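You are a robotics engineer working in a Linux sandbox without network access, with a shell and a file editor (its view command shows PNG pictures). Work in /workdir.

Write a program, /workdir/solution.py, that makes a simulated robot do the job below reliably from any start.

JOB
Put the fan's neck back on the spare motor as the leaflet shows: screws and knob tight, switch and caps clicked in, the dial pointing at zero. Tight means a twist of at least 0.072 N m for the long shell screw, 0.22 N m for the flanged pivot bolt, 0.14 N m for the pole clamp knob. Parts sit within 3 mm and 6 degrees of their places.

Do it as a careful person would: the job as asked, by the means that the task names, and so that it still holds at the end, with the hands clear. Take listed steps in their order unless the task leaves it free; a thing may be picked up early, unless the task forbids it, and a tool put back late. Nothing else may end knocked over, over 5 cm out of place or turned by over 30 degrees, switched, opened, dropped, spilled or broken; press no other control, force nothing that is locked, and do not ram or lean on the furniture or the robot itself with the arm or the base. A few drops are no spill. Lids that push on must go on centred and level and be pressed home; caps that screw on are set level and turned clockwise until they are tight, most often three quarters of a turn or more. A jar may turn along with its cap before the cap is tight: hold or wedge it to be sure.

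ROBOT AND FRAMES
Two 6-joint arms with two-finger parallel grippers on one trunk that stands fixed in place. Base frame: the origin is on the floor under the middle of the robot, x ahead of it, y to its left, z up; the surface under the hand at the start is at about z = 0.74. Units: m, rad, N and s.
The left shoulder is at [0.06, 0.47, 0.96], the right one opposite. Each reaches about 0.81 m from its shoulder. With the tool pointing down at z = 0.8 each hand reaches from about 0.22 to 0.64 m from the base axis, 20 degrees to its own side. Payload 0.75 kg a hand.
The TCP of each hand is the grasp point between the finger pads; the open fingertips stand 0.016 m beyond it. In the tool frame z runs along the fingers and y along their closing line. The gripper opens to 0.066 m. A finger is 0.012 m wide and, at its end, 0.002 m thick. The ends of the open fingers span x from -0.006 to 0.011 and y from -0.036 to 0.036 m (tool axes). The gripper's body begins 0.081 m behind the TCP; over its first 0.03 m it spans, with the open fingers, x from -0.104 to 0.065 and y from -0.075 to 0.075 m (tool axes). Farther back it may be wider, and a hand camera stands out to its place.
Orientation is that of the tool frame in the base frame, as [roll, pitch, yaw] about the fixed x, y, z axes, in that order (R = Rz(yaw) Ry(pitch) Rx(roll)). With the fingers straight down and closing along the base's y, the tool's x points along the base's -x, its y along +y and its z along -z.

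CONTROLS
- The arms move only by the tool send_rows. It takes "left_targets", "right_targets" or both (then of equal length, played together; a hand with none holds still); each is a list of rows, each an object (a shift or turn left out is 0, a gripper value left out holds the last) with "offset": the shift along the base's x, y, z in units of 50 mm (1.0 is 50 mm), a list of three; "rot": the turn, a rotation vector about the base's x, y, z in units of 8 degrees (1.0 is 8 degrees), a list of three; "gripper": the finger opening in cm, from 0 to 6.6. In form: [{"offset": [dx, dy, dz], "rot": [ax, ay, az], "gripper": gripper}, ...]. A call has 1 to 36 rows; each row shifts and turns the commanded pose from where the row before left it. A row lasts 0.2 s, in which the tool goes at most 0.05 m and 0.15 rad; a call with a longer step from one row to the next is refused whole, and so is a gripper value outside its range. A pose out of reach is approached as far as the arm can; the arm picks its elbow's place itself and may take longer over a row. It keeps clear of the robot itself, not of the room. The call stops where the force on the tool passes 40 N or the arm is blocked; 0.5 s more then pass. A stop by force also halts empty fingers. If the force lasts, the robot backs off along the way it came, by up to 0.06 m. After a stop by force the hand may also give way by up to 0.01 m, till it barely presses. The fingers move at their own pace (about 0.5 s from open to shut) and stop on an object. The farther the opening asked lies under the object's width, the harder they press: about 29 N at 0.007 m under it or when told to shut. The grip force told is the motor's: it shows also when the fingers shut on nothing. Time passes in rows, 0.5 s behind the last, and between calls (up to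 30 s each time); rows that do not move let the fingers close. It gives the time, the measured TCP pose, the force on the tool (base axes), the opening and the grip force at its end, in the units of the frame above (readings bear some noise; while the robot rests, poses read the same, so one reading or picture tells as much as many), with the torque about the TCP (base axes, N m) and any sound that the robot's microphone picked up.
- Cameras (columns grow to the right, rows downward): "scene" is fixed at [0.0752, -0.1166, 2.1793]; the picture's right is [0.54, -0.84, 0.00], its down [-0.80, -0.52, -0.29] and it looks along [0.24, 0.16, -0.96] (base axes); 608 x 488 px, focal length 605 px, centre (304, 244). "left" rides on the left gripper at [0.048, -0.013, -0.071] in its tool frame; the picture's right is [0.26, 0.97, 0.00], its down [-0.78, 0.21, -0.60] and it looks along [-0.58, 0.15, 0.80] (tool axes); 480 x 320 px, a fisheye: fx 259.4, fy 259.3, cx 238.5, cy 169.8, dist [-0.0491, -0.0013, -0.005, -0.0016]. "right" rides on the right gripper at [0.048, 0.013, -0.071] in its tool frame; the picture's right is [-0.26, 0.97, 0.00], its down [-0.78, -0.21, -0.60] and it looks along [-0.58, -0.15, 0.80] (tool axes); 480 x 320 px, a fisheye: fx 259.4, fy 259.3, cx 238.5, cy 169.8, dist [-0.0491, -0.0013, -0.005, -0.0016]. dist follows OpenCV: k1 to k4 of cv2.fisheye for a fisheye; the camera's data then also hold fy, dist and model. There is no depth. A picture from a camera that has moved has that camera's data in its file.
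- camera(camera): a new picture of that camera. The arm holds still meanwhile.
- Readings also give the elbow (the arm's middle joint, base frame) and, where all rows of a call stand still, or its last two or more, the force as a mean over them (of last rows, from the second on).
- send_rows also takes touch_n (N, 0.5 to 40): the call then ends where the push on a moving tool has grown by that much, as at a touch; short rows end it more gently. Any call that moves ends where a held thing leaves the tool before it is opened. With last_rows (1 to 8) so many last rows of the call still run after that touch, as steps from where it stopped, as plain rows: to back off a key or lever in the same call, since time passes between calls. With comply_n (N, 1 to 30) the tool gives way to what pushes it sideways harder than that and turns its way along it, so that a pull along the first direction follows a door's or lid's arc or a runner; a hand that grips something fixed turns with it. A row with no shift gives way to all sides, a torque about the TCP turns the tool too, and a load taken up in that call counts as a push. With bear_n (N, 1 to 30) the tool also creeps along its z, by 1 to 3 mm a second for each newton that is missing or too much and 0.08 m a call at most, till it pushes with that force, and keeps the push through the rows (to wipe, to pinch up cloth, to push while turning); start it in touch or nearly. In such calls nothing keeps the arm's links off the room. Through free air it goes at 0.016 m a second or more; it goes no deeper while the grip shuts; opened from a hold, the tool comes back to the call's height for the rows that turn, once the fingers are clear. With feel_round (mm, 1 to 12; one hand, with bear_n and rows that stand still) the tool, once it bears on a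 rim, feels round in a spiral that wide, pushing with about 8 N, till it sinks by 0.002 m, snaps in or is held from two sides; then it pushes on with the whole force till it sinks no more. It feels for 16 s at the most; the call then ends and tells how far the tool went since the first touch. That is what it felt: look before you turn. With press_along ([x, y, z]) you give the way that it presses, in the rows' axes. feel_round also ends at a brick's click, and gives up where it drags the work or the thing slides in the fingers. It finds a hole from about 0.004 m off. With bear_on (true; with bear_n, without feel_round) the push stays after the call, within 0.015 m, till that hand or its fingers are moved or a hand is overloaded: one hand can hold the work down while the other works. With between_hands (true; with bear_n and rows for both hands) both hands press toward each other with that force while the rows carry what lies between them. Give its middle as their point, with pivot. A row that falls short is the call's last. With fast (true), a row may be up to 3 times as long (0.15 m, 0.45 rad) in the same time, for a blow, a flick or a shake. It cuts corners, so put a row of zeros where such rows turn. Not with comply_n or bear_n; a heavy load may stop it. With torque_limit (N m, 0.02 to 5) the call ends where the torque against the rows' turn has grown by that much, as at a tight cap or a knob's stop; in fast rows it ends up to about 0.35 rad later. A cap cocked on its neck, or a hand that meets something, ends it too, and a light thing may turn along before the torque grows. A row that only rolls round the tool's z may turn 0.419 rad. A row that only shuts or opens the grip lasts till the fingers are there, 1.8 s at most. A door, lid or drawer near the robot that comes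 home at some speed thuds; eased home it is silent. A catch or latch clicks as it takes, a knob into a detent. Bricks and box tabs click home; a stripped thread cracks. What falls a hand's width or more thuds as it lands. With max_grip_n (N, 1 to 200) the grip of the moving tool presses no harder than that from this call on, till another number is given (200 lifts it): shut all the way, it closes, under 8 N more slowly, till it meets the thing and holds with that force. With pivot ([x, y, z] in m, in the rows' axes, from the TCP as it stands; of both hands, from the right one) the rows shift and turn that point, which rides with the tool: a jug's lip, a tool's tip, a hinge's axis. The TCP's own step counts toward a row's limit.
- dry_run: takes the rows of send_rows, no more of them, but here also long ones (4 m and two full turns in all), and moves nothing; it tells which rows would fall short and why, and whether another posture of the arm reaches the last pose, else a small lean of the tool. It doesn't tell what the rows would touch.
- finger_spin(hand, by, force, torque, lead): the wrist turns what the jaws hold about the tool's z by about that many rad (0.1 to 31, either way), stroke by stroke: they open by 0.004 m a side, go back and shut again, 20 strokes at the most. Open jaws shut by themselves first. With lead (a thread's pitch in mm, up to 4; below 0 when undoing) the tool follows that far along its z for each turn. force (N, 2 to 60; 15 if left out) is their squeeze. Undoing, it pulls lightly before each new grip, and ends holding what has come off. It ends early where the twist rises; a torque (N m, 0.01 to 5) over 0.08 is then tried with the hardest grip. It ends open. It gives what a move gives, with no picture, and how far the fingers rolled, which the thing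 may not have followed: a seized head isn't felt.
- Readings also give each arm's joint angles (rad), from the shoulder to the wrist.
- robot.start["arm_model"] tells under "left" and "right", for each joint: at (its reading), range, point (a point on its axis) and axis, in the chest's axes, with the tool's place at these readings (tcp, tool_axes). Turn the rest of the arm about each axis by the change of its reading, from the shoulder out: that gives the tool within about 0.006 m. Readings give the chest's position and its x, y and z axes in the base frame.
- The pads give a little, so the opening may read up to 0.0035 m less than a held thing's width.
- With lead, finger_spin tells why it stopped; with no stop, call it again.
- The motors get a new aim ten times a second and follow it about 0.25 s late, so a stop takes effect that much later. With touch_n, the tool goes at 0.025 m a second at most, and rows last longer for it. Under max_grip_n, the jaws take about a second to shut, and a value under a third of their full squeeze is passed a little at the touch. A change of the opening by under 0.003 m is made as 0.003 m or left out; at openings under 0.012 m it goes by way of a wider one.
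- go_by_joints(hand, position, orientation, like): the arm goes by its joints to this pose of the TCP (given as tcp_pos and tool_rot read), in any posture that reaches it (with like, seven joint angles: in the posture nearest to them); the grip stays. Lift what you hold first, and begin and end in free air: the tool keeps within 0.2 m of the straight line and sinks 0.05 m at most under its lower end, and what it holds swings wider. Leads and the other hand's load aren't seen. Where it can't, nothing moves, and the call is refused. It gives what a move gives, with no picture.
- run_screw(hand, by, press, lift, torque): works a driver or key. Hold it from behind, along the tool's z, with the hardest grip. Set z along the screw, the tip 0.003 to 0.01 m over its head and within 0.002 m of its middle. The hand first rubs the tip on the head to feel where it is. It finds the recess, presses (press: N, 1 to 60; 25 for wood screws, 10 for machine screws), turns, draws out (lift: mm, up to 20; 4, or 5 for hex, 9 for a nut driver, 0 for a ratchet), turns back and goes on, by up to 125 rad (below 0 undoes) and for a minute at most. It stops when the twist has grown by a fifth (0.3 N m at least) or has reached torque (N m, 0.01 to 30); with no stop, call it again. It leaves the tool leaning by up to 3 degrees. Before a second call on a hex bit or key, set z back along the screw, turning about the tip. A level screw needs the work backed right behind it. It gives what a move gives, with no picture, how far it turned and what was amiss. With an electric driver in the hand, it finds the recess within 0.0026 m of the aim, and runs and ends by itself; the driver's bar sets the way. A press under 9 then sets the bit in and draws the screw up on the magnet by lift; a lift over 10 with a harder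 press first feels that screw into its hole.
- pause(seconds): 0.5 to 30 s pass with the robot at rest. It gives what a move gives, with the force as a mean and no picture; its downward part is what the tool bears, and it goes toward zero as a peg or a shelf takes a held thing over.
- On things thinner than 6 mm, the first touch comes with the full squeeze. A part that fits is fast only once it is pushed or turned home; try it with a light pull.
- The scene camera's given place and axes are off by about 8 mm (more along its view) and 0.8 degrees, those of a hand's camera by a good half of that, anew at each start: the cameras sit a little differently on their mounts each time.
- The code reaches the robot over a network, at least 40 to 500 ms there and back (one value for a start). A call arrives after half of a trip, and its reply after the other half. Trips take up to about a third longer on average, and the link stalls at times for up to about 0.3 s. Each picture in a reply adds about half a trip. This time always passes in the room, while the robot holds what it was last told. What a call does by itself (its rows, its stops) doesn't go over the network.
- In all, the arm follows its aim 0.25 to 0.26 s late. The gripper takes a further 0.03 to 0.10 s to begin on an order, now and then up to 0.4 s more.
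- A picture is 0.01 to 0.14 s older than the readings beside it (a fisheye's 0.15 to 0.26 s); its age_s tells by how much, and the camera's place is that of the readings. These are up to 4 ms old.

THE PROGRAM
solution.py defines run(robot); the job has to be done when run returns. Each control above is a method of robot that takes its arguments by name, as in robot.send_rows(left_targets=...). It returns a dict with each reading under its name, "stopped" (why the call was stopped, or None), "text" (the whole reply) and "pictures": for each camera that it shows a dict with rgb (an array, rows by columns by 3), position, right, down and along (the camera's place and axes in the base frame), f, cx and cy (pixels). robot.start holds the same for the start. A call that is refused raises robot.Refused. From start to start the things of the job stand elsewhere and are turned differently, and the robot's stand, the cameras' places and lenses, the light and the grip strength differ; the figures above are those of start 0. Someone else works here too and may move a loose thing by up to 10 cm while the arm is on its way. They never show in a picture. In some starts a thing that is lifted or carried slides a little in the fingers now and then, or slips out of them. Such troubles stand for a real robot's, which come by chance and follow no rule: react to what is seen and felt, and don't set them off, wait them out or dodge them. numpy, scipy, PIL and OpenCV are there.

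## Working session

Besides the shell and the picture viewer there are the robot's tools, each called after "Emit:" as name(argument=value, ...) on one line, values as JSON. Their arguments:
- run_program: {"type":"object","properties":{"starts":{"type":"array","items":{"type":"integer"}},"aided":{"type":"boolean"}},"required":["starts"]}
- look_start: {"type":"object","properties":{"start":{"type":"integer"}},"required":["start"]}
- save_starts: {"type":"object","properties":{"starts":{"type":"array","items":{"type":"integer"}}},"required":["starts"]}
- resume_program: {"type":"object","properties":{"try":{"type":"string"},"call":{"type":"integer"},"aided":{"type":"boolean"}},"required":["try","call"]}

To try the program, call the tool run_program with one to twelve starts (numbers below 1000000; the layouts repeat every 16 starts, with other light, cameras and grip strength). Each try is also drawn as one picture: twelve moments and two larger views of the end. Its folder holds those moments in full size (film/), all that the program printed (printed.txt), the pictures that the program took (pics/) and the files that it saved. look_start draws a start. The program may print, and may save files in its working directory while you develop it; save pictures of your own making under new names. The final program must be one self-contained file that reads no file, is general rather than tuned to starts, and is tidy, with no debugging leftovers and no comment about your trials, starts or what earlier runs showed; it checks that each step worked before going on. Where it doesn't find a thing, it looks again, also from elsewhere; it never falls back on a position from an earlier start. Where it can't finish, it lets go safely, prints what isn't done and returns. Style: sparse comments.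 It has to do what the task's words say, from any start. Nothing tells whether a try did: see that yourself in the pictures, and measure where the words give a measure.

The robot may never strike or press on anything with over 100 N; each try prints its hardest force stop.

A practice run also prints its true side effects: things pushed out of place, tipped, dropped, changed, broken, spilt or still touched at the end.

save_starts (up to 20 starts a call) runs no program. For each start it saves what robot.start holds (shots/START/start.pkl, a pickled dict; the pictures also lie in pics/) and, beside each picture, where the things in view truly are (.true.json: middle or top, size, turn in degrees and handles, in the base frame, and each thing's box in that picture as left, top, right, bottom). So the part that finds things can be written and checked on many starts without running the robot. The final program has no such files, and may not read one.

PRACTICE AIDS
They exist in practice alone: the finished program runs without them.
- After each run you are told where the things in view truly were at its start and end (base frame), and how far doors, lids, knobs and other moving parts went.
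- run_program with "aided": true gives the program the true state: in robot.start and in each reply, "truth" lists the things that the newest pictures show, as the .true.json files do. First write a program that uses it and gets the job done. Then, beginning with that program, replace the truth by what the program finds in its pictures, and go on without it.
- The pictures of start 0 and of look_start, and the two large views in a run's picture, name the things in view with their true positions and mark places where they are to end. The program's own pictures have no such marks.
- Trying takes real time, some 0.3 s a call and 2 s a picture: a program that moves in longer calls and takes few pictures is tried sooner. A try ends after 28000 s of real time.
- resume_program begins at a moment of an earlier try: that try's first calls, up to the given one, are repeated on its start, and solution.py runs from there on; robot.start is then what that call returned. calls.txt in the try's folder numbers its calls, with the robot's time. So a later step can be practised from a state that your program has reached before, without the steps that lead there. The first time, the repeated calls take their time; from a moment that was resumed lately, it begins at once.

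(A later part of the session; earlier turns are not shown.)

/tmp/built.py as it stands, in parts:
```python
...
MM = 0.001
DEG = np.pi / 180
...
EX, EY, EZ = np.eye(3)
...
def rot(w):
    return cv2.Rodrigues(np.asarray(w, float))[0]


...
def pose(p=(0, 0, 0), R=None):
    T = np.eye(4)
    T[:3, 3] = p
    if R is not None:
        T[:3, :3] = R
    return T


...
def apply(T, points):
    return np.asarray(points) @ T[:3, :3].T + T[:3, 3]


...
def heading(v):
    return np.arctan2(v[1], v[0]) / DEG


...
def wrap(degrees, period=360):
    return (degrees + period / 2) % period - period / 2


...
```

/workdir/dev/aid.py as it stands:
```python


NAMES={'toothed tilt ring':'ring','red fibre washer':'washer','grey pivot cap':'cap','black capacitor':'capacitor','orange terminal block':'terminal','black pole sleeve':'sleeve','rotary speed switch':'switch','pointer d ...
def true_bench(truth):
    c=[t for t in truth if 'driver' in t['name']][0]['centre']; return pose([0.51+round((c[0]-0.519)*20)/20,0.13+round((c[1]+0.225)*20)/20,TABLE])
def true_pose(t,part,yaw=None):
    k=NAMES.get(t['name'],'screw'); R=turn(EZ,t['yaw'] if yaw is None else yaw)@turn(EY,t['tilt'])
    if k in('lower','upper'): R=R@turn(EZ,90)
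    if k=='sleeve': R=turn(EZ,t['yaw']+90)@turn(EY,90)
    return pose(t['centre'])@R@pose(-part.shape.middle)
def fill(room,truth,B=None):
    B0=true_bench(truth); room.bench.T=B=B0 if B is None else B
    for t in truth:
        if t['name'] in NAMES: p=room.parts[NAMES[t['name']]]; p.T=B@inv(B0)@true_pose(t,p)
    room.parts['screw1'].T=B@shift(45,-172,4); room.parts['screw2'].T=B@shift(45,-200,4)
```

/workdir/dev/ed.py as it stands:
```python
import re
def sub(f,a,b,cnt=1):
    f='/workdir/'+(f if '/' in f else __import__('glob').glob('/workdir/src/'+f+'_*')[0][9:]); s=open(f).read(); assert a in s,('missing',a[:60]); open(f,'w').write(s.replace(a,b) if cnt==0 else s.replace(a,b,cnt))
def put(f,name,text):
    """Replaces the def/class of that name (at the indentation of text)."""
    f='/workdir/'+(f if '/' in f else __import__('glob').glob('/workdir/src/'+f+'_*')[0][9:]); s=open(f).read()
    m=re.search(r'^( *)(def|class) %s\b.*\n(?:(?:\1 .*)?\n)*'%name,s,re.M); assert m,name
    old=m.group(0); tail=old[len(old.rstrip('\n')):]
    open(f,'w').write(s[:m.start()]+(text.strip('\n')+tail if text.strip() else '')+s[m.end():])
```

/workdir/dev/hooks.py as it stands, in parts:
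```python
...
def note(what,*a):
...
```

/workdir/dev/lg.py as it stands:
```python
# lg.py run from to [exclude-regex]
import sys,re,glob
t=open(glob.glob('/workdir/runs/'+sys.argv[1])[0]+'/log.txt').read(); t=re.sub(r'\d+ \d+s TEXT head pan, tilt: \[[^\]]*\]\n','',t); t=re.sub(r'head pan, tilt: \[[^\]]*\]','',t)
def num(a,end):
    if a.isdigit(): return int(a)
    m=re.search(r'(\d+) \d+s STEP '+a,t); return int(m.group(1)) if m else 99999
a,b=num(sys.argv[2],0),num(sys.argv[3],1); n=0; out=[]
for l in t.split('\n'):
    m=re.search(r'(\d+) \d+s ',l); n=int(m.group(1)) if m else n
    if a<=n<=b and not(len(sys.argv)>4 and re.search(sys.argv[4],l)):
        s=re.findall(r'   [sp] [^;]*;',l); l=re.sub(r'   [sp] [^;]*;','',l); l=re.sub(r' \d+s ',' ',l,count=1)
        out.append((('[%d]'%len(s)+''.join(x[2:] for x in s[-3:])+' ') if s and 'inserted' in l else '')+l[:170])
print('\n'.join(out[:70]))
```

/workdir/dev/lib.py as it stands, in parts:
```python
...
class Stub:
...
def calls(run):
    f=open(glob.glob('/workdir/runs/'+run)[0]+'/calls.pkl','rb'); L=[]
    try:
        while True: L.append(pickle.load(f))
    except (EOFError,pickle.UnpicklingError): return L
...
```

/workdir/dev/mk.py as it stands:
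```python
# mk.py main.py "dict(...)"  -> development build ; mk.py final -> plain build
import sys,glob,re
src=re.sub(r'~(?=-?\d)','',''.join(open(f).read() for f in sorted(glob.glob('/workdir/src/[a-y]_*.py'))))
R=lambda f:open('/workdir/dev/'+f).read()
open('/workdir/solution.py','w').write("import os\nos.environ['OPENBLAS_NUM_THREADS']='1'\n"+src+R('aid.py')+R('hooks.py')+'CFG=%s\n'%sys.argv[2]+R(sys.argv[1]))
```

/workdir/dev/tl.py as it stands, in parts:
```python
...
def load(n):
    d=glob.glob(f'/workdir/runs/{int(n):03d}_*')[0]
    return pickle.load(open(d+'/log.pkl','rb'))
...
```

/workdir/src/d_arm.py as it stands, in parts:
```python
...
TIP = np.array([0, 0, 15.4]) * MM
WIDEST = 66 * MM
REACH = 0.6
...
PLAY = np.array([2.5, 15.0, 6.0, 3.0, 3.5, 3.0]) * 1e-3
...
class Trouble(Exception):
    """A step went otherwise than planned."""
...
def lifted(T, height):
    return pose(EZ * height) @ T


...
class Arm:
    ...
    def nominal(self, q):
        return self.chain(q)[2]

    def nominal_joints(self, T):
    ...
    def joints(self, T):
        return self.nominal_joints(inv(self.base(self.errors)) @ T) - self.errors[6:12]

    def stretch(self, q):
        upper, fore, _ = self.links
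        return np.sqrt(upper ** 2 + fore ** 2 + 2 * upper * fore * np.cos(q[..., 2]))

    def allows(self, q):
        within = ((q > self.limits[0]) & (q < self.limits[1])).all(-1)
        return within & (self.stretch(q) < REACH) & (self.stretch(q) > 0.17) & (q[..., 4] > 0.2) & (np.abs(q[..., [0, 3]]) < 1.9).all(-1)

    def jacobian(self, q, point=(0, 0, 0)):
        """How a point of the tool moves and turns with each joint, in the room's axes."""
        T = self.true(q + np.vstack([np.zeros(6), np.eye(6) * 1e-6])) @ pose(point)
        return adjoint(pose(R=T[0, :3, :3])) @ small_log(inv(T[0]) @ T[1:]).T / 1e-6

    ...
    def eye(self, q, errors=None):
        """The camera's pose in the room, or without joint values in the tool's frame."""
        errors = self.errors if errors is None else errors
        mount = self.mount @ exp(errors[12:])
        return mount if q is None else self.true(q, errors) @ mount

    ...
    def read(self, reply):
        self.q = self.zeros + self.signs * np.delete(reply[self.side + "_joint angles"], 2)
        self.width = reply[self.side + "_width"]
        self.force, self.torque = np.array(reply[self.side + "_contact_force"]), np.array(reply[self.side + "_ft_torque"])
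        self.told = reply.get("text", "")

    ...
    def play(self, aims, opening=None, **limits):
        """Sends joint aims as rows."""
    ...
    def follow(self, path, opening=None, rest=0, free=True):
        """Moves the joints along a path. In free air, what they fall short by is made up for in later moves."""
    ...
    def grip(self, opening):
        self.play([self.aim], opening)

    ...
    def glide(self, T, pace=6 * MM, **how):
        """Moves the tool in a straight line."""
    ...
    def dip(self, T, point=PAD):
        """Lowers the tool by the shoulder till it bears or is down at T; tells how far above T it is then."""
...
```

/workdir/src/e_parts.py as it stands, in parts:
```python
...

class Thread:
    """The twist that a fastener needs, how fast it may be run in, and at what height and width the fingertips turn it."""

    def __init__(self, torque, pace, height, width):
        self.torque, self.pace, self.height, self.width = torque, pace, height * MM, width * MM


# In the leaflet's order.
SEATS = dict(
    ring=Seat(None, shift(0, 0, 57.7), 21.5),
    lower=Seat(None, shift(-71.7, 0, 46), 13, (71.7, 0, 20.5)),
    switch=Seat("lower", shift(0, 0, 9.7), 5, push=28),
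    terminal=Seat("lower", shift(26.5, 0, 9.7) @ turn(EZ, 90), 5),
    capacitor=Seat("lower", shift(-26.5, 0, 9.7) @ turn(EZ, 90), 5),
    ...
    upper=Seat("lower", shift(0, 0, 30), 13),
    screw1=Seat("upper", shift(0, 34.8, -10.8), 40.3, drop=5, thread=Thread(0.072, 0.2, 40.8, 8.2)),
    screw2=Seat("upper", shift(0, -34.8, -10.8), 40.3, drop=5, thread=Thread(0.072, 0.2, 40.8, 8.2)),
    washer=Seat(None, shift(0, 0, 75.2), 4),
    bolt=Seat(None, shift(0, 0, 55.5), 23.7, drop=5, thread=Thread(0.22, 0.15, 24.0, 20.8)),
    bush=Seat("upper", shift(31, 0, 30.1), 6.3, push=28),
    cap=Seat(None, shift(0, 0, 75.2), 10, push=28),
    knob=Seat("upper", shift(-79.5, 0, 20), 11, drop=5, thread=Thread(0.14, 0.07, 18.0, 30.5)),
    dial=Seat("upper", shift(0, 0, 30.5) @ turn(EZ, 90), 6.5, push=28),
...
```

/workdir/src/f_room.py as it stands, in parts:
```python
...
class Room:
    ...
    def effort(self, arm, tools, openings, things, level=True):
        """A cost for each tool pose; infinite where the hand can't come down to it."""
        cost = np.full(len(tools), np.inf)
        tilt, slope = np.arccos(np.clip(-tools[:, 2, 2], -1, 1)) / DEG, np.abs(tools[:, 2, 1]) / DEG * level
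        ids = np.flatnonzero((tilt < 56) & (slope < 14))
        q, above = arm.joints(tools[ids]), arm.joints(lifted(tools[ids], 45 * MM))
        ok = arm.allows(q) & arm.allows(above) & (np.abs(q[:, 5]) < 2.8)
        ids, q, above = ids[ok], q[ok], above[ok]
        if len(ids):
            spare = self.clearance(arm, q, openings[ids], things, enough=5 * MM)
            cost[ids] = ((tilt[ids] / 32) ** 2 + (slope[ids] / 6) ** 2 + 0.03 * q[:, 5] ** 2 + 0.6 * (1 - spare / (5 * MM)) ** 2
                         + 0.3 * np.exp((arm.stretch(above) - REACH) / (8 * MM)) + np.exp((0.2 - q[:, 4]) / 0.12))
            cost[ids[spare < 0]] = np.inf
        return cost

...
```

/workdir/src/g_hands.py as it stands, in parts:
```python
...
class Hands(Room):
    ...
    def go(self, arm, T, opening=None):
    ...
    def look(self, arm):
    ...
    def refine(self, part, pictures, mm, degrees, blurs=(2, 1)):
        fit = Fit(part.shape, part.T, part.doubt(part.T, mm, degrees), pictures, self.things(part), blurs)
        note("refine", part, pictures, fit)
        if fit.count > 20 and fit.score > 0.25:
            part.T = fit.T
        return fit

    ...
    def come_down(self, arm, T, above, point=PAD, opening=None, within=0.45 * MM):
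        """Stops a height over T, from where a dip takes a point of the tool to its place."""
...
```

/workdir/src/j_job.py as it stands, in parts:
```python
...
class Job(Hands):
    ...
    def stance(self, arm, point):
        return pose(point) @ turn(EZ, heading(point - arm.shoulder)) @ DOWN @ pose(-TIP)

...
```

```bash
cd /workdir/dev; python lg.py 017_start17 0 washer 'held est'
```

```text
488 refine upper shell n 496 score 0.49 moved -0.8,1.6,0.1 0.0,-0.3,-0.1 est-true -0.1,0.4,-0.2 tilt 1/0 yaw 1/-91.0
490 settled 0.3,0.2,12.8 rot -1.0,-1.1,-0.1 F 3.7,-2.2,4.8 w 14.4 z 133.7
495 settled -0.4,-0.0,3.0 rot -0.4,-0.5,0.1 F 0.5,-0.5,0.5 w 14.4 z 123.9
500 STEP turn_screw1 real 23 cpu 1
503 TEXT stopped in row 26 (left hand): the torque grew by the amount asked; the commanded pose is now the measured one
503 stroke q5 2.50 w 7.8 Fz 0 0.4,-3.3,0.3 [0.438, 0.164, 0.832] 58.00
520 stroke q5 0.39 w 8.0 Fz 5 0.4,-3.2,0.7 [0.438, 0.164, 0.831] 18.00 -5 -6 4 3 -6 4 0 -1 3 -3 -2 2 4 1
524 TEXT stopped in row 5 (left hand): the torque grew by the amount asked; the commanded pose is now the measured one
524 stroke q5 -1.89 w 8.0 Fz -0 1.4,-1.4,0.7 [0.438, 0.164, 0.831] -19.00
541 stroke q5 0.39 w 7.8 Fz 5 2.6,-2.9,1.1 [0.438, 0.167, 0.831] -79.00 1 -5 0 1 0 0 4 1 0 -1 0 -1 -7 -1
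545 TEXT stopped in row 5 (left hand): the torque grew by the amount asked; the commanded pose is now the measured one
545 stroke q5 -1.96 w 8.0 Fz 0 1.4,-2.0,0.7 [0.438, 0.164, 0.831] -107.00
562 stroke q5 0.39 w 7.8 Fz 6 2.7,-2.5,0.3 [0.438, 0.168, 0.831] -167.00 -1 0 -1 6 4 5 3 6 2 3 4 4 6 1
579 stroke q5 0.39 w 7.8 Fz 6 1.3,-2.7,0.5 [0.438, 0.165, 0.831] 154.00 2 -1 2 -1 -4 -3 -4 -4 -1 -4 -7 5 -1 0
583 TEXT stopped in row 14 (left hand): the torque grew by the amount asked; the commanded pose is now the measured one
583 stroke q5 -0.19 w 7.8 Fz -0 3.8,-2.5,1.3 [0.438, 0.167, 0.831] 23.00
600 stroke q5 0.39 w 8.0 Fz 4 2.1,-2.4,0.5 [0.438, 0.167, 0.83] -17.00 -2 -2 -3 -1 1 1 1 -2 -6 -2 -2 1 -5 -1
604 TEXT stopped in row 6 (left hand): the torque grew by the amount asked; the commanded pose is now the measured one
604 stroke q5 -1.90 w 7.8 Fz 1 1.7,-0.9,0.7 [0.438, 0.164, 0.83] -51.00
621 stroke q5 0.39 w 8.0 Fz 6 2.3,-3.5,0.1 [0.438, 0.166, 0.83] -106.00 -2 -2 -1 -2 3 -1 1 3 0 -2 0 -6 -1 -5
625 TEXT stopped in row 14 (left hand): the torque grew by the amount asked; the commanded pose is now the measured one
625 stroke q5 -0.31 w 7.8 Fz 0 4.5,-2.1,1.1 [0.438, 0.166, 0.83] 130.00
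642 stroke q5 0.39 w 7.8 Fz 7 2.9,-3.9,1.1 [0.438, 0.166, 0.83] 91.00 -1 -3 -4 -2 -2 0 0 -5 -1 -3 0 -5 -2 -2
646 TEXT stopped in row 6 (left hand): the torque grew by the amount asked; the commanded pose is now the measured one
646 stroke q5 -1.85 w 7.8 Fz 0 2.0,-0.6,0.7 [0.438, 0.164, 0.83] 53.00
663 stroke q5 0.40 w 7.8 Fz 9 2.0,-3.2,0.6 [0.438, 0.166, 0.83] -7.00 -2 0 -5 2 -1 0 6 1 -4 0 -7 1 2 -4
667 TEXT stopped in row 13 (left hand): the torque grew by the amount asked; the commanded pose is now the measured one
667 stroke q5 -0.24 w 7.6 Fz -0 5.0,-2.3,1.1 [0.438, 0.167, 0.829] -137.00
684 stroke q5 0.40 w 7.6 Fz 7 2.6,-3.1,0.6 [0.438, 0.167, 0.829] -176.00 1 2 -3 0 -1 3 -4 -4 -2 1 -4 -3 -1 0
688 TEXT stopped in row 6 (left hand): the torque grew by the amount asked; the commanded pose is now the measured one
688 stroke q5 -1.88 w 7.8 Fz 1 2.3,-0.9,0.7 [0.438, 0.164, 0.829] 146.00
705 stroke q5 0.39 w 7.8 Fz 7 1.9,-2.6,0.5 [0.438, 0.167, 0.829] 102.00 0 -1 -3 0 0 1 -1 3 0 -3 1 0 -2 4
709 TEXT stopped in row 4 (left hand): the torque grew by the amount asked; the commanded pose is now the measured one
709 stroke q5 -1.92 w 7.8 Fz -0 2.1,-1.5,1.2 [0.438, 0.164, 0.829] 65.00
726 stroke q5 0.39 w 7.8 Fz 6 2.6,-3.1,0.1 [0.438, 0.167, 0.829] 8.00 -1 -4 3 0 -2 -2 3 2 5 -1 -3 -2 2 1
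730 TEXT stopped in row 14 (left hand): the torque grew by the amount asked; the commanded pose is now the measured one
730 stroke q5 -0.27 w 8.0 Fz -0 3.7,-2.8,0.6 [0.438, 0.166, 0.829] -124.00
747 stroke q5 0.39 w 7.8 Fz 8 2.4,-3.5,1.3 [0.438, 0.167, 0.829] -163.00 -3 -1 -5 -1 -2 -2 1 -6 1 0 -2 -2 -3 1
751 TEXT stopped in row 6 (left hand): the torque grew by the amount asked; the commanded pose is now the measured one
751 stroke q5 -1.77 w 8.0 Fz 0 2.1,-0.7,0.1 [0.438, 0.164, 0.829] 153.00
768 stroke q5 0.40 w 7.8 Fz 5 1.9,-2.6,0.5 [0.438, 0.167, 0.828] 91.00 -1 1 4 -5 3 2 3 -3 2 0 2 2 1 2
769 Traceback (most recent call last):
  File "solution.py", line 1455, in run
    try: main(job)
         ~~~~^^^^^
  File "solution.py", line 1468, in main
    if CFG.get('first'): exec(CFG['first'],globals(),dict(job=job))
                         ~~~~^^^^^^^^^^^^^^^^^^^^^^^^^^^^^^^^^^^^^^
  File "<string>", line 1, in <module>
  File "solution.py", line 1354, in tighten
    raise Trouble(f"the {part.name} doesn't get tight")
<run_path>.Trouble: the left shell screw doesn't get tight

769 STEP end real 1005 cpu 2
```

```bash
cd /workdir/dev; export OMP_NUM_THREADS=1 OPENBLAS_NUM_THREADS=1
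python - <<'E'
from ed import *
put('e','Thread','''
class Thread:
    """The twist that a fastener needs, its turns, and the fingertips' height and width; they run it in `clear` higher."""

    def __init__(self, torque, turns, height, width, clear=0.0, squeeze=200):
        self.torque, self.turns, self.squeeze = torque, turns, squeeze
        self.height, self.width, self.clear = height * MM, width * MM, clear * MM
''')
sub('e','Thread(0.072, 0.2, 40.8, 8.2)','Thread(0.072, 6, 40.8, 8.2, clear=1.7)',0)
sub('e','Thread(0.22, 0.15, 24.0, 20.8)','Thread(0.22, 6, 23.5, 20.8, clear=0.7)')
sub('e','Thread(0.14, 0.07, 18.0, 30.5)','Thread(0.14, 6, 18.0, 30.5, squeeze=11)')
put('j','tighten','''
    def spin(self, arm, home, span, opening, **limits):
        """Sets the jaws, then rolls the wrist."""
        rolls = np.linspace(arm.aim[5], span, 2 + int(abs(span - arm.aim[5]) / 0.4))
        try:
            arm.play([arm.aim] + [np.r_[home[:5], roll] for roll in rolls], opening, **limits)
        except Trouble:
            return False
        return True

    def tighten(self, arm, key):
        part, seat = self.parts[key], SEATS[key]
        base, thread = self.parts.get(seat.base, self.bench), seat.thread
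        self.go(arm, lifted(self.stance(arm, apply(part.T, EZ * thread.height)), 28 * MM), WIDEST)
        picture = self.look(arm)
        if seat.base:
            self.refine(base, [picture], (0.7, 0.7, 0.1), 0.3)
        part.T = base.T @ seat.T
        T, opening = self.stance(arm, apply(part.T, EZ * thread.height)), thread.width + 6 * MM
        high = lifted(T, thread.clear)
        self.come_down(arm, high, 3 * MM, TIP, opening)
        arm.dip(high, TIP)
        note("snapshot", "turn_" + key)
        goal = arm.joints(high)
        home, left = np.r_[arm.q + arm.lag + 0.5 * PLAY * np.eye(6)[1]], thread.turns * 2 * np.pi
        outward = heading(part.T[:3, 3] - base.T[:3, 3]) if seat.base else heading(T[:3, 0])
        middle = np.clip(wrap(heading(T[:3, 0]) - outward) * DEG, -2.2, 2.2)
        for _ in range(6):
            while left > 0:
                self.spin(arm, home, -2.7, opening)
                home[:5] += 0.5 * (goal - arm.q)[:5]
                note("stroke", arm, part, T)
                free = self.spin(arm, home, min(left + 0.2, 5.4) - 2.7, 0, torque_limit=0.07, max_grip_n=thread.squeeze)
                left = (left - 5.4) * free
                note("stroke", arm, part, T)
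            left = 5.2
            for i in range(3):
                self.spin(arm, home, middle - 0.35, opening, max_grip_n=200)
                arm.dip(T, TIP)
                arm.grip(0)
                twists = []
                while len(twists) < 12 and sum(twists[-4:]) < 4 * 1.3 * thread.torque:
                    arm.play([arm.aim + np.eye(6)[5] * a for a in (0.03, 0.06)])
                    twists.append(arm.torque[2] - 0.03)
                note("stroke", arm, part, T, np.array(twists) * 100)
                if sum(twists[-4:]) >= 4 * 1.3 * thread.torque or i == 2:
                    arm.grip(opening)
                    arm.glide(lifted(arm.tool, 35 * MM))
                    return
                if np.mean(twists[-4:]) < 0.03:
                    break
        raise Trouble(f"the {part.name} doesn't get tight")
''')
E
python mk.py m_aided.py "dict(extra=1,state=('011_start17','end'),first='a=job.arms[0];job.let_go(a);job.parts[\"screw1\"].T=job.parts[\"upper\"].T@SEATS[\"screw1\"].T;job.tighten(a,\"screw1\")',steps=['screw2','washer','bolt','bush','cap','knob','dial'])"
```

```text
(no output)
```

Emit:
resume_program(try="011_start17", call=483, aided=true)

```text
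start 17: the program ran to its end; ended at 967 s after 202 calls; force stops 0; side effects: neck long screw2 is still touched; picture: runs/018_start17/film.png
truly, at the start (base frame, m): toothed tilt ring middle [0.448, -0.105, 0.744], turned -165.0 degrees; lower neck shell middle [0.401, 0.296, 0.757], turned -85.0 degrees; black capacitor middle [0.558, 0.041, 0.755], turned 132.0 degrees; orange terminal block middle [0.471, 0.212, 0.752], turned 23.0 degrees; black pole sleeve middle [0.307, 0.102, 0.756], turned -17.0 degrees; upper neck shell middle [0.347, 0.461, 0.758], turned 145.0 degrees; red fibre washer middle [0.292, -0.098, 0.742], turned -89.0 degrees; rotary speed switch middle [0.479, -0.04, 0.771], turned -48.0 degrees; long shell screw middle [0.555, -0.07, 0.766], turned -90.0 degrees; flanged pivot bolt middle [0.35, -0.188, 0.747], turned -29.0 degrees; grey pivot cap middle [0.451, -0.181, 0.747], turned 92.0 degrees; pointer dial middle [0.366, -0.121, 0.751], turned -176.0 degrees; rubber cord bush middle [0.457, 0.025, 0.749], turned -122.0 degrees; pole clamp knob middle [0.592, -0.212, 0.753], turned -6.0 degrees; yellow cross screwdriver middle [0.519, -0.225, 0.848], turned 83.0 degrees; leaflet middle [0.663, 0.468, 0.873], turned -89.0 degrees
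truly, at the end (base frame, m): toothed tilt ring middle [0.511, 0.13, 0.802], turned -86.0 degrees; lower neck shell middle [0.429, 0.13, 0.803], turned -89.0 degrees; upper neck shell middle [0.409, 0.13, 0.834], turned -89.0 degrees; red fibre washer middle [0.292, -0.098, 0.742], turned -89.0 degrees; rotary speed switch middle [0.438, 0.13, 0.827], turned 1.0 degrees; long shell screw middle [0.437, 0.165, 0.827], turned -20.0 degrees; long shell screw middle [0.557, -0.072, 0.804], turned -90.0 degrees; flanged pivot bolt middle [0.35, -0.188, 0.747], turned -29.0 degrees; grey pivot cap middle [0.451, -0.181, 0.747], turned 92.0 degrees; pointer dial middle [0.389, -0.066, 0.751], turned -178.0 degrees; rubber cord bush middle [0.457, 0.025, 0.749], turned -122.0 degrees; pole clamp knob middle [0.592, -0.212, 0.753], turned -6.0 degrees; yellow cross screwdriver middle [0.519, -0.225, 0.848], turned 83.0 degrees; leaflet middle [0.663, 0.468, 0.873], turned -89.0 degrees
^^^^^^^^^^^^^^^^^^^^^^^^^^^^^^^^^
  File "solution.py", line 1221, in placing
    raise Trouble(f"no way to set the {arm.held.name} down")
<run_path>.Trouble: no way to set the right shell screw down
```

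```bash
cd /workdir/dev; python lg.py 018_start17 0 washer 'held est'
```

```text
488 refine upper shell n 496 score 0.51 moved -0.5,1.6,0.0 -0.2,-0.3,-0.2 est-true 0.2,0.4,-0.2 tilt 1/0 yaw 0/-91.0
496 settled 0.1,0.5,4.3 rot 0.3,-0.7,-0.2 F 4.0,-4.1,-1.2 w 14.4 z 126.8
498 STEP turn_screw1 real 15 cpu 1
499 stroke q5 -2.69 w 14.4 Fz 1 -1.5,-0.7,1.6 [0.439, 0.166, 0.832] -17.00
500 stroke q5 2.69 w 8.0 Fz 0 -0.3,-0.4,1.4 [0.439, 0.167, 0.832] 36.00
501 stroke q5 -2.68 w 14.0 Fz 0 -3.9,-6.7,2.7 [0.438, 0.169, 0.831] 31.00
502 stroke q5 2.69 w 0.0 Fz 1 -0.5,4.0,2.2 [0.438, 0.164, 0.831] -62.00
503 stroke q5 -2.69 w 14.0 Fz 2 1.0,4.2,1.9 [0.438, 0.167, 0.831] -22.00
504 stroke q5 2.69 w 8.0 Fz 0 -0.9,-0.6,1.6 [0.439, 0.166, 0.831] 31.00
505 stroke q5 -2.69 w 14.0 Fz 4 1.3,0.9,1.4 [0.439, 0.166, 0.831] 31.00
506 stroke q5 2.70 w 7.8 Fz 3 -0.4,-0.3,1.6 [0.439, 0.167, 0.831] 95.00
507 stroke q5 -2.69 w 13.8 Fz 3 0.1,0.6,1.6 [0.439, 0.167, 0.83] 95.00
508 stroke q5 2.69 w 7.8 Fz 3 0.2,-0.8,0.4 [0.439, 0.167, 0.829] 148.00
509 stroke q5 -2.69 w 14.0 Fz 4 0.4,0.3,0.7 [0.439, 0.167, 0.829] 178.00
510 stroke q5 2.69 w 7.8 Fz 2 0.1,-1.2,1.4 [0.439, 0.166, 0.829] -128.00
511 stroke q5 -2.68 w 14.4 Fz -1 -2.3,-5.8,1.6 [0.438, 0.168, 0.828] -90.00
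512 stroke q5 2.69 w 0.0 Fz 2 -1.7,0.3,1.8 [0.44, 0.17, 0.828] -30.00
532 stroke q5 1.26 w 0.0 Fz 9 3.3,4.9,0.7 [0.438, 0.164, 0.829] -94.00 2 2 -3 -9 -3 -3 -3 -5 6 0 -3 -1
533 stroke q5 -2.70 w 13.0 Fz 4 -11.8,-5.9,1.9 [0.439, 0.166, 0.829] -98.00
534 stroke q5 2.69 w 0.0 Fz 2 6.9,7.5,3.3 [0.439, 0.166, 0.829] -166.00
552 stroke q5 1.26 w 0.0 Fz 2 6.3,8.5,-3.6 [0.439, 0.166, 0.829] -170.00 -5 -5 -6 -4 -3 -5 -5 -4 -5 -4 -4 -6
553 stroke q5 -2.70 w 12.4 Fz 3 -11.7,-6.0,0.8 [0.439, 0.167, 0.829] -124.00
554 stroke q5 2.69 w 0.0 Fz 1 12.6,11.2,2.8 [0.439, 0.166, 0.829] 160.00
571 stroke q5 1.26 w 0.0 Fz 1 12.0,12.7,-3.2 [0.439, 0.166, 0.829] 160.00 5 5 2 -2 3 2 -8 -5 2 -5 -6 -7
572 stroke q5 -2.69 w 14.0 Fz -1 12.1,12.1,-1.6 [0.438, 0.164, 0.829] 143.00
573 stroke q5 2.70 w 0.0 Fz -2 6.5,6.0,-2.2 [0.437, 0.164, 0.829] 147.00
587 stroke q5 1.26 w 0.0 Fz -2 7.0,5.6,-0.8 [0.438, 0.164, 0.829] 135.00 1 -1 3 0 -2 3 1 -1 1 1 -1 -9
588 stroke q5 -2.66 w 15.2 Fz 5 1.8,12.1,-0.6 [0.438, 0.163, 0.829] 78.00
589 stroke q5 2.69 w 0.0 Fz -2 5.0,-5.7,2.4 [0.438, 0.167, 0.828] 26.00
609 stroke q5 1.25 w 7.8 Fz 13 0.5,-5.3,0.9 [0.439, 0.166, 0.828] -58.00 8 -4 7 10 3 9 8 4 -3 0 3 1
610 stroke q5 -2.68 w 14.4 Fz 4 2.6,-0.2,0.4 [0.438, 0.164, 0.828] -3.00
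611 stroke q5 2.69 w 7.8 Fz 4 -1.5,-2.5,1.4 [0.439, 0.165, 0.828] 60.00
632 stroke q5 1.25 w 8.0 Fz 11 1.1,-2.7,0.3 [0.439, 0.166, 0.827] 25.00 5 -2 4 4 6 1 3 1 5 6 6 5
650 stroke q5 1.24 w 7.8 Fz 8 0.8,-3.7,0.1 [0.439, 0.166, 0.827] -6.00 -8 -3 0 0 2 3 8 1 1 0 8 8
667 stroke q5 1.24 w 8.0 Fz 10 1.0,-4.0,0.7 [0.439, 0.166, 0.827] -22.00 1 2 12 4 4 4 5 5 6 7 12 16
669 STEP screw2 real 567 cpu 2
669 route screw2 right True 30.00
672 refine right shell screw n 94 score 0.38 moved 1.5,-0.1,0.0 0.0,0.0,0.0 est-true 1.5,-0.1,-0.0 tilt 0/0 yaw 0/-90.0
675 settled 0.4,0.0,2.1 rot 0.7,0.0,-0.3 F -1.1,-0.5,-0.8 w 23.8 z 61.4
678 gripped -1.1,-0.5,-2.8 rot 0.5,0.9,-0.1 F -9.5,-8.0,3.4 w 7.8 z 56.6
679 gripped -1.9,-0.9,-0.6 rot -0.3,0.7,-0.2 F 5.5,5.1,-7.2 w 7.8 z 58.7
680 gripped -2.0,0.2,2.2 rot -0.1,0.7,0.1 F 8.7,7.5,-7.1 w 7.8 z 61.5
681 gripped -3.5,-0.7,6.2 rot -0.4,0.8,-0.1 F 3.8,4.6,-8.6 w 7.8 z 65.6
682 gripped -2.1,-1.7,12.9 rot -0.9,0.9,0.0 F -1.0,-1.3,-6.9 w 7.8 z 72.2
683 gripped -0.3,-1.8,20.7 rot -0.3,0.6,-0.2 F 10.7,10.7,-7.3 w 7.8 z 80.0
685 grasp right shell screw n 97 score 0.48 moved 0.5,0.7,-0.0 3.9,-2.6,-0.0 est-true 1.3,-0.0,-0.5 tilt 4/3 yaw 15/-90.0
685 TROUBLE no way to set the right shell screw down
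685 Traceback (most recent call last):
  File "solution.py", line 1467, in run
    try: main(job)
         ~~~~^^^^^
  File "solution.py", line 1484, in main
    try: job.fit_part(key); break
         ~~~~~~~~~~~~^^^^^
  File "solution.py", line 1376, in fit_part
    return self.insert(arm, key)
           ~~~~~~~~~~~^^^^^^^^^^
  File "solution.py", line 1287, in insert
    spin = part.turns[self.placing(arm, lifted(base.T @ seat.T, rise) @ part.turns)]
                      ~~~~~~~~~~~~^^^^^^^^^^^^^^^^^^^^^^^^^^^^^^^^^^^^^^^^^^^^^^^^^
  File "solution.py", line 1221, in placing
    raise Trouble(f"no way to set the {arm.held.name} down")
<run_path>.Trouble: no way to set the right shell screw down

685 STEP end real 592 cpu 3
```

```bash
cd /workdir/dev; export OMP_NUM_THREADS=1 OPENBLAS_NUM_THREADS=1
cat > s7.py <<'E'
from lib import *
run,a0,b0=sys.argv[1],int(sys.argv[2]),int(sys.argv[3]); side=sys.argv[4] if len(sys.argv)>4 else 'left'
d=glob.glob('/workdir/runs/'+run)[0]; S=pickle.load(open(f'{d}/state_end.pkl','rb')); job=Job(Stub(S['start'])); a=job.arms[side=='right']; C=None; t0=0
for n,name,k,r in calls(run):
    if 'clock' not in r: continue
    if name=='go_by_joints' and k['hand']==side:
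        o=k['orientation']; C=pose(k['position'],rot(EZ*o[2])@rot(EY*o[1])@rot(EX*o[0]))
    rows=k.get(side+'_targets',[])
    if C is not None:
        for w in rows: C=pose(C[:3,3]+np.array(w['offset'])*.05,rot(np.array(w['rot'])*8*DEG)@C[:3,:3])
    a.read(r)
    if r.get('stopped'): C=a.nominal(a.q)
    if a0<=n<=b0 and C is not None: print(n,name[:4],len(rows),'%.1fs'%(r['clock']-t0),(a.q*1000).round(0),'aim-q',((a.nominal_joints(C)-a.q)*1000).round(0),a.force,a.width)
    t0=r['clock']
E
python s7.py 018_start17 495 513
```

```text
495 go_b 0 1.0s [-675. -815. 1212.   17. 1189.  -11.] aim-q [ -2. -20.  -5.  -1.  -0.   3.] [ 1.7 -1.9 -0.8] 0.0144
496 go_b 0 1.0s [-675. -815. 1212.   13. 1189.  -11.] aim-q [ -2. -20.  -5.  -2.  -0.  -2.] [ 4.  -4.1 -1.2] 0.0144
497 go_b 0 1.0s [-675. -813. 1212.   13. 1188.  -11.] aim-q [-2. -3. -5. -2.  1. -2.] [ 1.  -0.7  3.7] 0.0144
498 go_b 0 1.0s [-675. -806. 1212.   13. 1191.  -11.] aim-q [-2. -8. -5. -2. -2. -2.] [-9.6  8.5  0.4] 0.0144
499 send 9 2.6s [ -679.  -806.  1212.    13.  1191. -2687.] aim-q [  2. -13.  -5.   3.  -0. -13.] [-0.1 -1.4  0.8] 0.0144
500 send 16 4.2s [-675. -806. 1213.    8. 1186. 2694.] aim-q [  2. -13.  -6.   2.   2.   6.] [-1.5  1.2  0.1] 0.008
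501 send 16 4.2s [ -688.  -806.  1208.     4.  1188. -2685.] aim-q [ 15. -13.  -1.   6.   0. -15.] [-2.9  0.5  0.5] 0.014
502 send 16 6.1s [-668. -810. 1217.    8. 1195. 2690.] aim-q [ 4. -9. -7. -0. -8. 10.] [-5.1  3.3  1.4] 0.0
503 send 16 5.3s [ -665.  -811.  1220.     6.  1186. -2692.] aim-q [  1.  -8. -10.   2.   1.  -8.] [ 0.1 -0.2  1.6] 0.014
504 send 16 4.2s [-674. -806. 1212.    3. 1189. 2692.] aim-q [  7. -11.  -5.   2.  -2.   8.] [-4.4  3.1  0.4] 0.008
505 send 16 4.9s [ -670.  -806.  1213.     6.  1184. -2692.] aim-q [  3. -11.  -6.  -1.   3.  -8.] [ 6.8 -5.5  4.2] 0.014
506 send 16 4.2s [-672. -806. 1212.    1. 1188. 2697.] aim-q [  4. -12.  -5.   2.  -0.   3.] [ 3.7 -3.7  2.7] 0.0078
507 send 16 4.6s [ -670.  -806.  1212.     1.  1189. -2692.] aim-q [  2. -12.  -5.   2.  -1.  -8.] [-4.4  3.6  2.6] 0.0138
508 send 16 5.8s [-672. -804. 1213.    1. 1182. 2694.] aim-q [  4. -14.  -6.   2.   4.   6.] [ 6.6 -6.3  3.2] 0.0078
509 send 16 4.6s [ -670.  -804.  1212.     1.  1186. -2687.] aim-q [  2. -14.  -5.   2.   0. -13.] [ 9.7 -6.2  3.6] 0.014
510 send 16 4.2s [-674. -806. 1213.    4. 1182. 2692.] aim-q [  5. -14.  -5.  -1.   4.   8.] [ 1.8 -2.7  1.6] 0.0078
511 send 16 4.6s [ -682.  -806.  1212.    -2.  1179. -2685.] aim-q [ 13. -14.  -4.   5.   7. -15.] [ 2.1 -3.6 -0.8] 0.0144
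512 send 16 5.4s [-674. -808. 1215.    4. 1191. 2692.] aim-q [ 11. -12.  -6.   0.  -1.   8.] [-1.8 -0.3  1.5] 0.0
513 send 8 2.6s [-665. -811. 1213.    4. 1188.  547.] aim-q [ 2. -9. -4.  0.  2. -8.] [-0.9  0.6  1.3] 0.014
```

```bash
cd /workdir/dev; export OMP_NUM_THREADS=1 OPENBLAS_NUM_THREADS=1
python - <<'E'
from ed import *
put('e','Thread','''
class Thread:
    """The twist that a fastener needs, its turns and pitch, and at what height and width the fingertips turn it."""

    def __init__(self, torque, turns, pitch, height, width, squeeze=200):
        self.torque, self.turns, self.squeeze = torque, turns, squeeze
        self.pitch, self.height, self.width = pitch * MM, height * MM, width * MM
''')
sub('e','Thread(0.072, 6, 40.8, 8.2, clear=1.7)','Thread(0.072, 6, 0.8, 40.5, 8.2)',0)
sub('e','Thread(0.22, 6, 23.5, 20.8, clear=0.7)','Thread(0.22, 6, 0.8, 22.5, 20.8)')
sub('e','Thread(0.14, 6, 18.0, 30.5, squeeze=11)','Thread(0.14, 6, 0.8, 18.0, 30.5, squeeze=11)')
put('j','spin','''
    def wind_back(self, arm, T, roll, opening):
        """Opens the jaws and rolls them back a little above the work, then comes down to T."""
        arm.grip(opening)
        q = arm.joints(T)
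        up = np.eye(6)[1] * MM / arm.jacobian(q, TIP)[2, 1]
        rolls = np.linspace(arm.q[5], roll, 2 + int(abs(roll - arm.q[5]) / 0.38))
        arm.way = np.zeros(6)
        path = [np.r_[q[:5], a] + 5 * up for a in [rolls[0], *rolls]] + [np.r_[q[:5], roll] + h * up for h in (3.5, 2, 1, 0)]
        arm.follow(path)
        arm.lag = arm.lag + 0.4 * (path[-1] - arm.q) * [1, 0, 1, 1, 1, 0]

    def wind(self, arm, by, **limits):
        """Shuts the jaws and rolls them clockwise; tells whether that went freely."""
        try:
            arm.play([arm.aim + np.eye(6)[5] * a for a in np.linspace(0, by, 2 + int(by / 0.38))], 0, **limits)
        except Trouble:
            return False
        return True
''')
put('j','tighten','''
    def tighten(self, arm, key):
        part, seat = self.parts[key], SEATS[key]
        base, thread = self.parts.get(seat.base, self.bench), seat.thread
        arm = self.arms[0]
        self.go(arm, lifted(self.stance(arm, apply(part.T, EZ * thread.height)), 28 * MM), WIDEST)
        picture = self.look(arm)
        if seat.base:
            self.refine(base, [picture], (0.7, 0.7, 0.1), 0.3)
        part.T = lifted(base.T @ seat.T, 5 * MM)
        self.refine(part, [picture], (0.2, 0.2, 3), 0.2)
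        part.T = base.T @ seat.T
        T, opening = self.stance(arm, apply(part.T, EZ * thread.height)), thread.width + 9 * MM
        left = thread.turns * 2 * np.pi
        self.come_down(arm, lifted(T, thread.turns * thread.pitch), 5 * MM, TIP, opening, 1.5 * MM)
        note("snapshot", "turn_" + key)
        outward = heading(part.T[:3, 3] - base.T[:3, 3]) if seat.base else heading(T[:3, 0])
        middle = wrap(heading(T[:3, 0]) - outward) * DEG
        for _ in range(8):
            while left > 0:
                by = 5.4 if left > 10 else min(left + 0.2, 2.6)
                first = np.clip(middle - by / 2, -2.9, 2.9 - by)
                self.wind_back(arm, lifted(T, left / (2 * np.pi) * thread.pitch), first, opening)
                note("stroke", arm, part, T)
                free = self.wind(arm, by, torque_limit=0.08, max_grip_n=thread.squeeze)
                left = (left - by) * free
                note("stroke", arm, part, T)
            left = 2.4
            for i in range(3):
                self.wind_back(arm, T, 2.6 * round(middle / np.pi) - 0.35, opening - 4 * MM)
                arm.dip(T, TIP)
                arm.play([arm.aim], 0, max_grip_n=200)
                twists = []
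                while len(twists) < 12 and sum(twists[-4:]) < 4 * 1.3 * thread.torque:
                    arm.play([arm.aim + np.eye(6)[5] * a for a in (0.03, 0.06)])
                    twists.append(arm.torque[2] - 0.03)
                note("stroke", arm, part, T, np.array(twists) * 100)
                if np.mean(twists[-4:]) < 0.03:
                    break
                if sum(twists[-4:]) >= 4 * 1.3 * thread.torque or i == 2:
                    arm.grip(opening)
                    arm.glide(lifted(arm.tool, 35 * MM))
                    return
        raise Trouble(f"the {part.name} doesn't get tight")
''')
sub('f','ok = arm.allows(q) & arm.allows(above) & (np.abs(q[:, 5]) < 2.8)','ok = arm.allows(q) & arm.allows(above) & (np.abs(q[:, 5]) < 2.8) & (arm.stretch(above) < REACH - 15 * MM * level)')
E
python mk.py m_aided.py "dict(extra=1,state=('018_start17','screw2'),steps=['screw2','washer','bolt','bush','cap','knob','dial'])"
```

```text
(no output)
```

Emit:
resume_program(try="018_start17", call=669, aided=true)

```text
start 17: the program ran to its end; ended at 1286 s after 224 calls; force stops 0; side effects: neck long screw2 is still touched; picture: runs/019_start17/film.png
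truly, at the start (base frame, m): toothed tilt ring middle [0.448, -0.105, 0.744], turned -165.0 degrees; lower neck shell middle [0.401, 0.296, 0.757], turned -85.0 degrees; black capacitor middle [0.558, 0.041, 0.755], turned 132.0 degrees; orange terminal block middle [0.471, 0.212, 0.752], turned 23.0 degrees; black pole sleeve middle [0.307, 0.102, 0.756], turned -17.0 degrees; upper neck shell middle [0.347, 0.461, 0.758], turned 145.0 degrees; red fibre washer middle [0.292, -0.098, 0.742], turned -89.0 degrees; rotary speed switch middle [0.479, -0.04, 0.771], turned -48.0 degrees; long shell screw middle [0.555, -0.07, 0.766], turned -90.0 degrees; flanged pivot bolt middle [0.35, -0.188, 0.747], turned -29.0 degrees; grey pivot cap middle [0.451, -0.181, 0.747], turned 92.0 degrees; pointer dial middle [0.366, -0.121, 0.751], turned -176.0 degrees; rubber cord bush middle [0.457, 0.025, 0.749], turned -122.0 degrees; pole clamp knob middle [0.592, -0.212, 0.753], turned -6.0 degrees; yellow cross screwdriver middle [0.519, -0.225, 0.848], turned 83.0 degrees; leaflet middle [0.663, 0.468, 0.873], turned -89.0 degrees
truly, at the end (base frame, m): lower neck shell middle [0.429, 0.129, 0.803], turned -90.0 degrees; upper neck shell middle [0.409, 0.13, 0.834], turned -90.0 degrees; red fibre washer middle [0.292, -0.098, 0.742], turned -89.0 degrees; rotary speed switch middle [0.438, 0.129, 0.827], turned 0.0 degrees; long shell screw middle [0.438, 0.164, 0.828], turned -21.0 degrees; long shell screw middle [0.438, 0.094, 0.829], turned 137.0 degrees; flanged pivot bolt middle [0.35, -0.188, 0.747], turned -29.0 degrees; grey pivot cap middle [0.451, -0.181, 0.747], turned 92.0 degrees; pointer dial middle [0.389, -0.066, 0.751], turned -178.0 degrees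; rubber cord bush middle [0.457, 0.025, 0.749], turned -122.0 degrees; pole clamp knob middle [0.592, -0.212, 0.753], turned -6.0 degrees; new propeller middle [0.368, -0.616, 0.757], turned -40.0 degrees; yellow cross screwdriver middle [0.519, -0.225, 0.848], turned 83.0 degrees; black guard pin middle [0.392, -0.81, 0.876], turned -90.0 degrees; leaflet middle [0.663, 0.468, 0.873], turned -89.0 degrees
 key)
           ~~~~~~~~~~~~^^^^^^^^^^
  File "solution.py", line 1377, in tighten
    raise Trouble(f"the {part.name} doesn't get tight")
<run_path>.Trouble: the right shell screw doesn't get tight
```

```bash
cd /workdir/dev; python lg.py 019_start17 0 washer
```

```text
669 STEP screw2 real 577 cpu 1
669 route screw2 right True 37.50
672 refine right shell screw n 91 score 0.41 moved 1.1,-0.1,0.0 -0.0,0.0,0.0 est-true 1.1,-0.1,-0.0 tilt 0/0 yaw -0/-90.0
674 settled 0.2,-0.8,0.9 rot 0.2,0.0,-0.4 F -12.7,-13.4,4.1 w 23.8 z 59.6
676 gripped 0.4,0.1,0.1 rot 0.3,0.1,-0.3 F -12.0,-13.8,4.6 w 8.0 z 58.8
677 gripped -1.5,-0.2,-0.1 rot -0.3,0.5,-0.0 F 13.9,15.1,-7.6 w 8.0 z 58.6
678 gripped -2.0,-0.2,2.0 rot -0.4,0.5,0.3 F 13.7,14.1,-7.8 w 8.0 z 60.7
679 gripped -1.8,-0.7,8.6 rot -0.4,0.4,0.1 F 3.3,4.2,-8.9 w 8.0 z 67.4
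680 gripped -1.1,-0.5,16.6 rot -0.1,0.5,0.1 F 4.3,5.0,-7.7 w 8.0 z 75.3
681 gripped -1.3,-0.1,22.4 rot -0.3,0.4,-0.1 F 1.8,0.8,-7.5 w 8.0 z 81.1
683 grasp right shell screw n 109 score 0.54 moved 0.4,0.4,-0.0 2.0,-2.8,-0.0 est-true 0.4,-0.5,0.5 tilt 3/3 yaw -0/-90.0
685 grasp right shell screw n 111 score 0.54 moved 0.1,0.1,0.2 0.7,-0.8,0.0 est-true 0.8,0.3,1.8 tilt 1/1 yaw 46/-44.0
685 refine upper shell n 284 score 0.37 moved 0.7,-1.2,-0.0 -0.1,-0.0,-0.3 est-true 0.9,1.2,-0.2 tilt 1/0 yaw 0/-89.0
687 settled 0.1,-0.1,3.9 rot 0.1,-0.2,-0.3 F 2.5,3.4,5.3 w 8.0 z 164.5
688 held est-true -0.6,0.9,0.6 tilt 1/1 yaw 45/-45.0
[10] s 0.7,-0.2,10.3 Fz4; s 0.5,-0.0,5.1 Fz2; s 0.2,-0.5,-0.8 Fz3; 698 inserted -0.7,-0.1,4.3 rot -0.4,0.1,0.1 F -4.4,-7.9,2.8 w 8.0 z 124.5
699 held est-true 0.4,0.5,-0.4 tilt 1/0 yaw 45/-44.0
705 refine upper shell n 428 score 0.49 moved 0.3,0.2,0.1 0.5,-0.3,-0.5 est-true 0.2,-0.6,-0.1 tilt 1/0 yaw -0/-91.0
705 refine right shell screw n 73 score 0.31 moved 0.0,-0.0,0.3 -0.0,0.0,-0.0 est-true 1.1,0.3,0.5 tilt 1/0 yaw -0/-44.0
707 settled -0.5,0.7,4.4 rot -0.3,-0.6,-0.1 F 3.1,-2.8,4.6 w 16.8 z 130.4
707 STEP turn_screw2 real 636 cpu 2
709 stroke q5 -2.90 w 16.8 Fz 2 0.6,1.4,5.2 [0.438, 0.096, 0.832] -44.00
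710 stroke q5 2.49 w 7.8 Fz 4 -0.3,-1.1,4.5 [0.438, 0.095, 0.832] 7.00
712 stroke q5 -2.89 w 17.8 Fz 2 -0.3,0.5,0.5 [0.438, 0.096, 0.832] 7.00
713 TEXT stopped in row 9 (left hand): the torque grew by the amount asked; the commanded pose is now the measured one
713 stroke q5 -0.56 w 7.6 Fz -1 -1.5,-1.0,0.9 [0.437, 0.096, 0.831] -123.00
729 stroke q5 -2.24 w 0.0 Fz 18 2.7,-6.0,7.2 [0.438, 0.095, 0.831] -161.00 -1 0 0 0 1 2 3 -2 4 2 3 3
744 stroke q5 -2.23 w 0.0 Fz 18 1.0,-4.4,6.9 [0.437, 0.094, 0.83] 158.00 6 2 7 1 0 1 -1 0 2 1 3 1
746 stroke q5 -2.90 w 17.0 Fz 1 -0.6,-0.7,1.1 [0.437, 0.097, 0.831] 164.00
747 TEXT stopped in row 8 (left hand): the torque grew by the amount asked; the commanded pose is now the measured one
747 stroke q5 -0.60 w 8.0 Fz -2 -1.7,-0.4,0.3 [0.438, 0.096, 0.831] 34.00
763 stroke q5 -2.24 w 8.0 Fz 17 0.2,-4.3,-0.7 [0.439, 0.094, 0.83] -6.00 1 5 -3 -4 3 2 2 3 4 1 2 -5
765 stroke q5 -2.89 w 16.8 Fz 12 0.1,-1.6,0.5 [0.437, 0.097, 0.831] -7.00
766 TEXT stopped in row 8 (left hand): the torque grew by the amount asked; the commanded pose is now the measured one
766 stroke q5 -0.83 w 7.8 Fz -0 -3.2,-1.7,0.3 [0.438, 0.095, 0.83] -121.00
782 stroke q5 -2.24 w 0.0 Fz 12 -1.1,-8.3,0.1 [0.437, 0.097, 0.83] -111.00 -1 -1 -5 -3 -5 1 -4 1 -3 5 -2 5
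784 stroke q5 -2.89 w 17.2 Fz 8 -1.8,-7.0,0.7 [0.437, 0.098, 0.835] -111.00
785 stroke q5 -0.31 w 0.0 Fz 6 -12.8,-6.6,-7.8 [0.439, 0.095, 0.83] -153.00
804 stroke q5 -2.23 w 7.8 Fz 7 1.0,0.7,-0.5 [0.439, 0.094, 0.83] 158.00 5 1 3 2 -1 1 3 4 -4 -6 1 0
806 stroke q5 -2.90 w 17.8 Fz 4 1.9,0.2,0.6 [0.437, 0.095, 0.83] 158.00
807 stroke q5 -0.31 w 7.8 Fz 5 -1.1,-1.7,0.4 [0.438, 0.095, 0.83] 13.00
822 stroke q5 -2.24 w 7.8 Fz 6 0.0,-1.3,0.5 [0.439, 0.094, 0.83] -23.00 4 -1 2 4 1 -3 2 1 7 -3 -5 0
824 stroke q5 -2.90 w 17.8 Fz 4 1.5,0.2,0.9 [0.439, 0.094, 0.83] -23.00
825 TEXT stopped in row 8 (left hand): the torque grew by the amount asked; the commanded pose is now the measured one
825 stroke q5 -0.48 w 7.8 Fz -1 0.3,-0.1,1.4 [0.437, 0.096, 0.83] -160.00
841 stroke q5 -2.23 w 7.8 Fz 15 -1.2,-6.6,-0.8 [0.438, 0.094, 0.829] 159.00 1 4 -3 -6 -3 1 1 2 0 -2 7 -1
843 stroke q5 -2.89 w 17.8 Fz 10 -1.0,-0.8,-0.1 [0.437, 0.097, 0.829] 158.00
844 TEXT stopped in row 8 (left hand): the torque grew by the amount asked; the commanded pose is now the measured one
844 stroke q5 -0.78 w 8.0 Fz -2 -1.0,0.1,1.1 [0.438, 0.097, 0.829] 41.00
860 stroke q5 -2.24 w 7.4 Fz 9 -0.8,-5.5,0.7 [0.438, 0.096, 0.829] 3.00 2 5 -4 5 8 4 4 0 2 3 4 3
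875 stroke q5 -2.24 w 7.8 Fz 13 -0.9,-2.5,0.1 [0.438, 0.096, 0.829] -37.00 4 -1 0 6 0 -2 -1 -1 1 3 0 0
877 stroke q5 -2.90 w 17.8 Fz 1 2.6,1.5,3.4 [0.437, 0.097, 0.829] -38.00
878 stroke q5 -0.31 w 7.2 Fz 2 -0.7,-1.5,2.2 [0.439, 0.095, 0.829] 177.00
893 stroke q5 -2.23 w 7.8 Fz 7 0.0,-1.9,0.0 [0.438, 0.094, 0.829] 137.00 4 4 5 -4 6 3 -3 -6 1 1 0 4
893 TROUBLE the right shell screw doesn't get tight
893 Traceback (most recent call last):
  File "solution.py", line 1478, in run
    try: main(job)
         ~~~~^^^^^
  File "solution.py", line 1495, in main
    try: job.fit_part(key); break
         ~~~~~~~~~~~~^^^^^
  File "solution.py", line 1387, in fit_part
    return self.insert(arm, key)
           ~~~~~~~~~~~^^^^^^^^^^
  File "solution.py", line 1310, in insert
    return self.tighten(arm, key)
           ~~~~~~~~~~~~^^^^^^^^^^
  File "solution.py", line 1377, in tighten
    raise Trouble(f"the {part.name} doesn't get tight")
```

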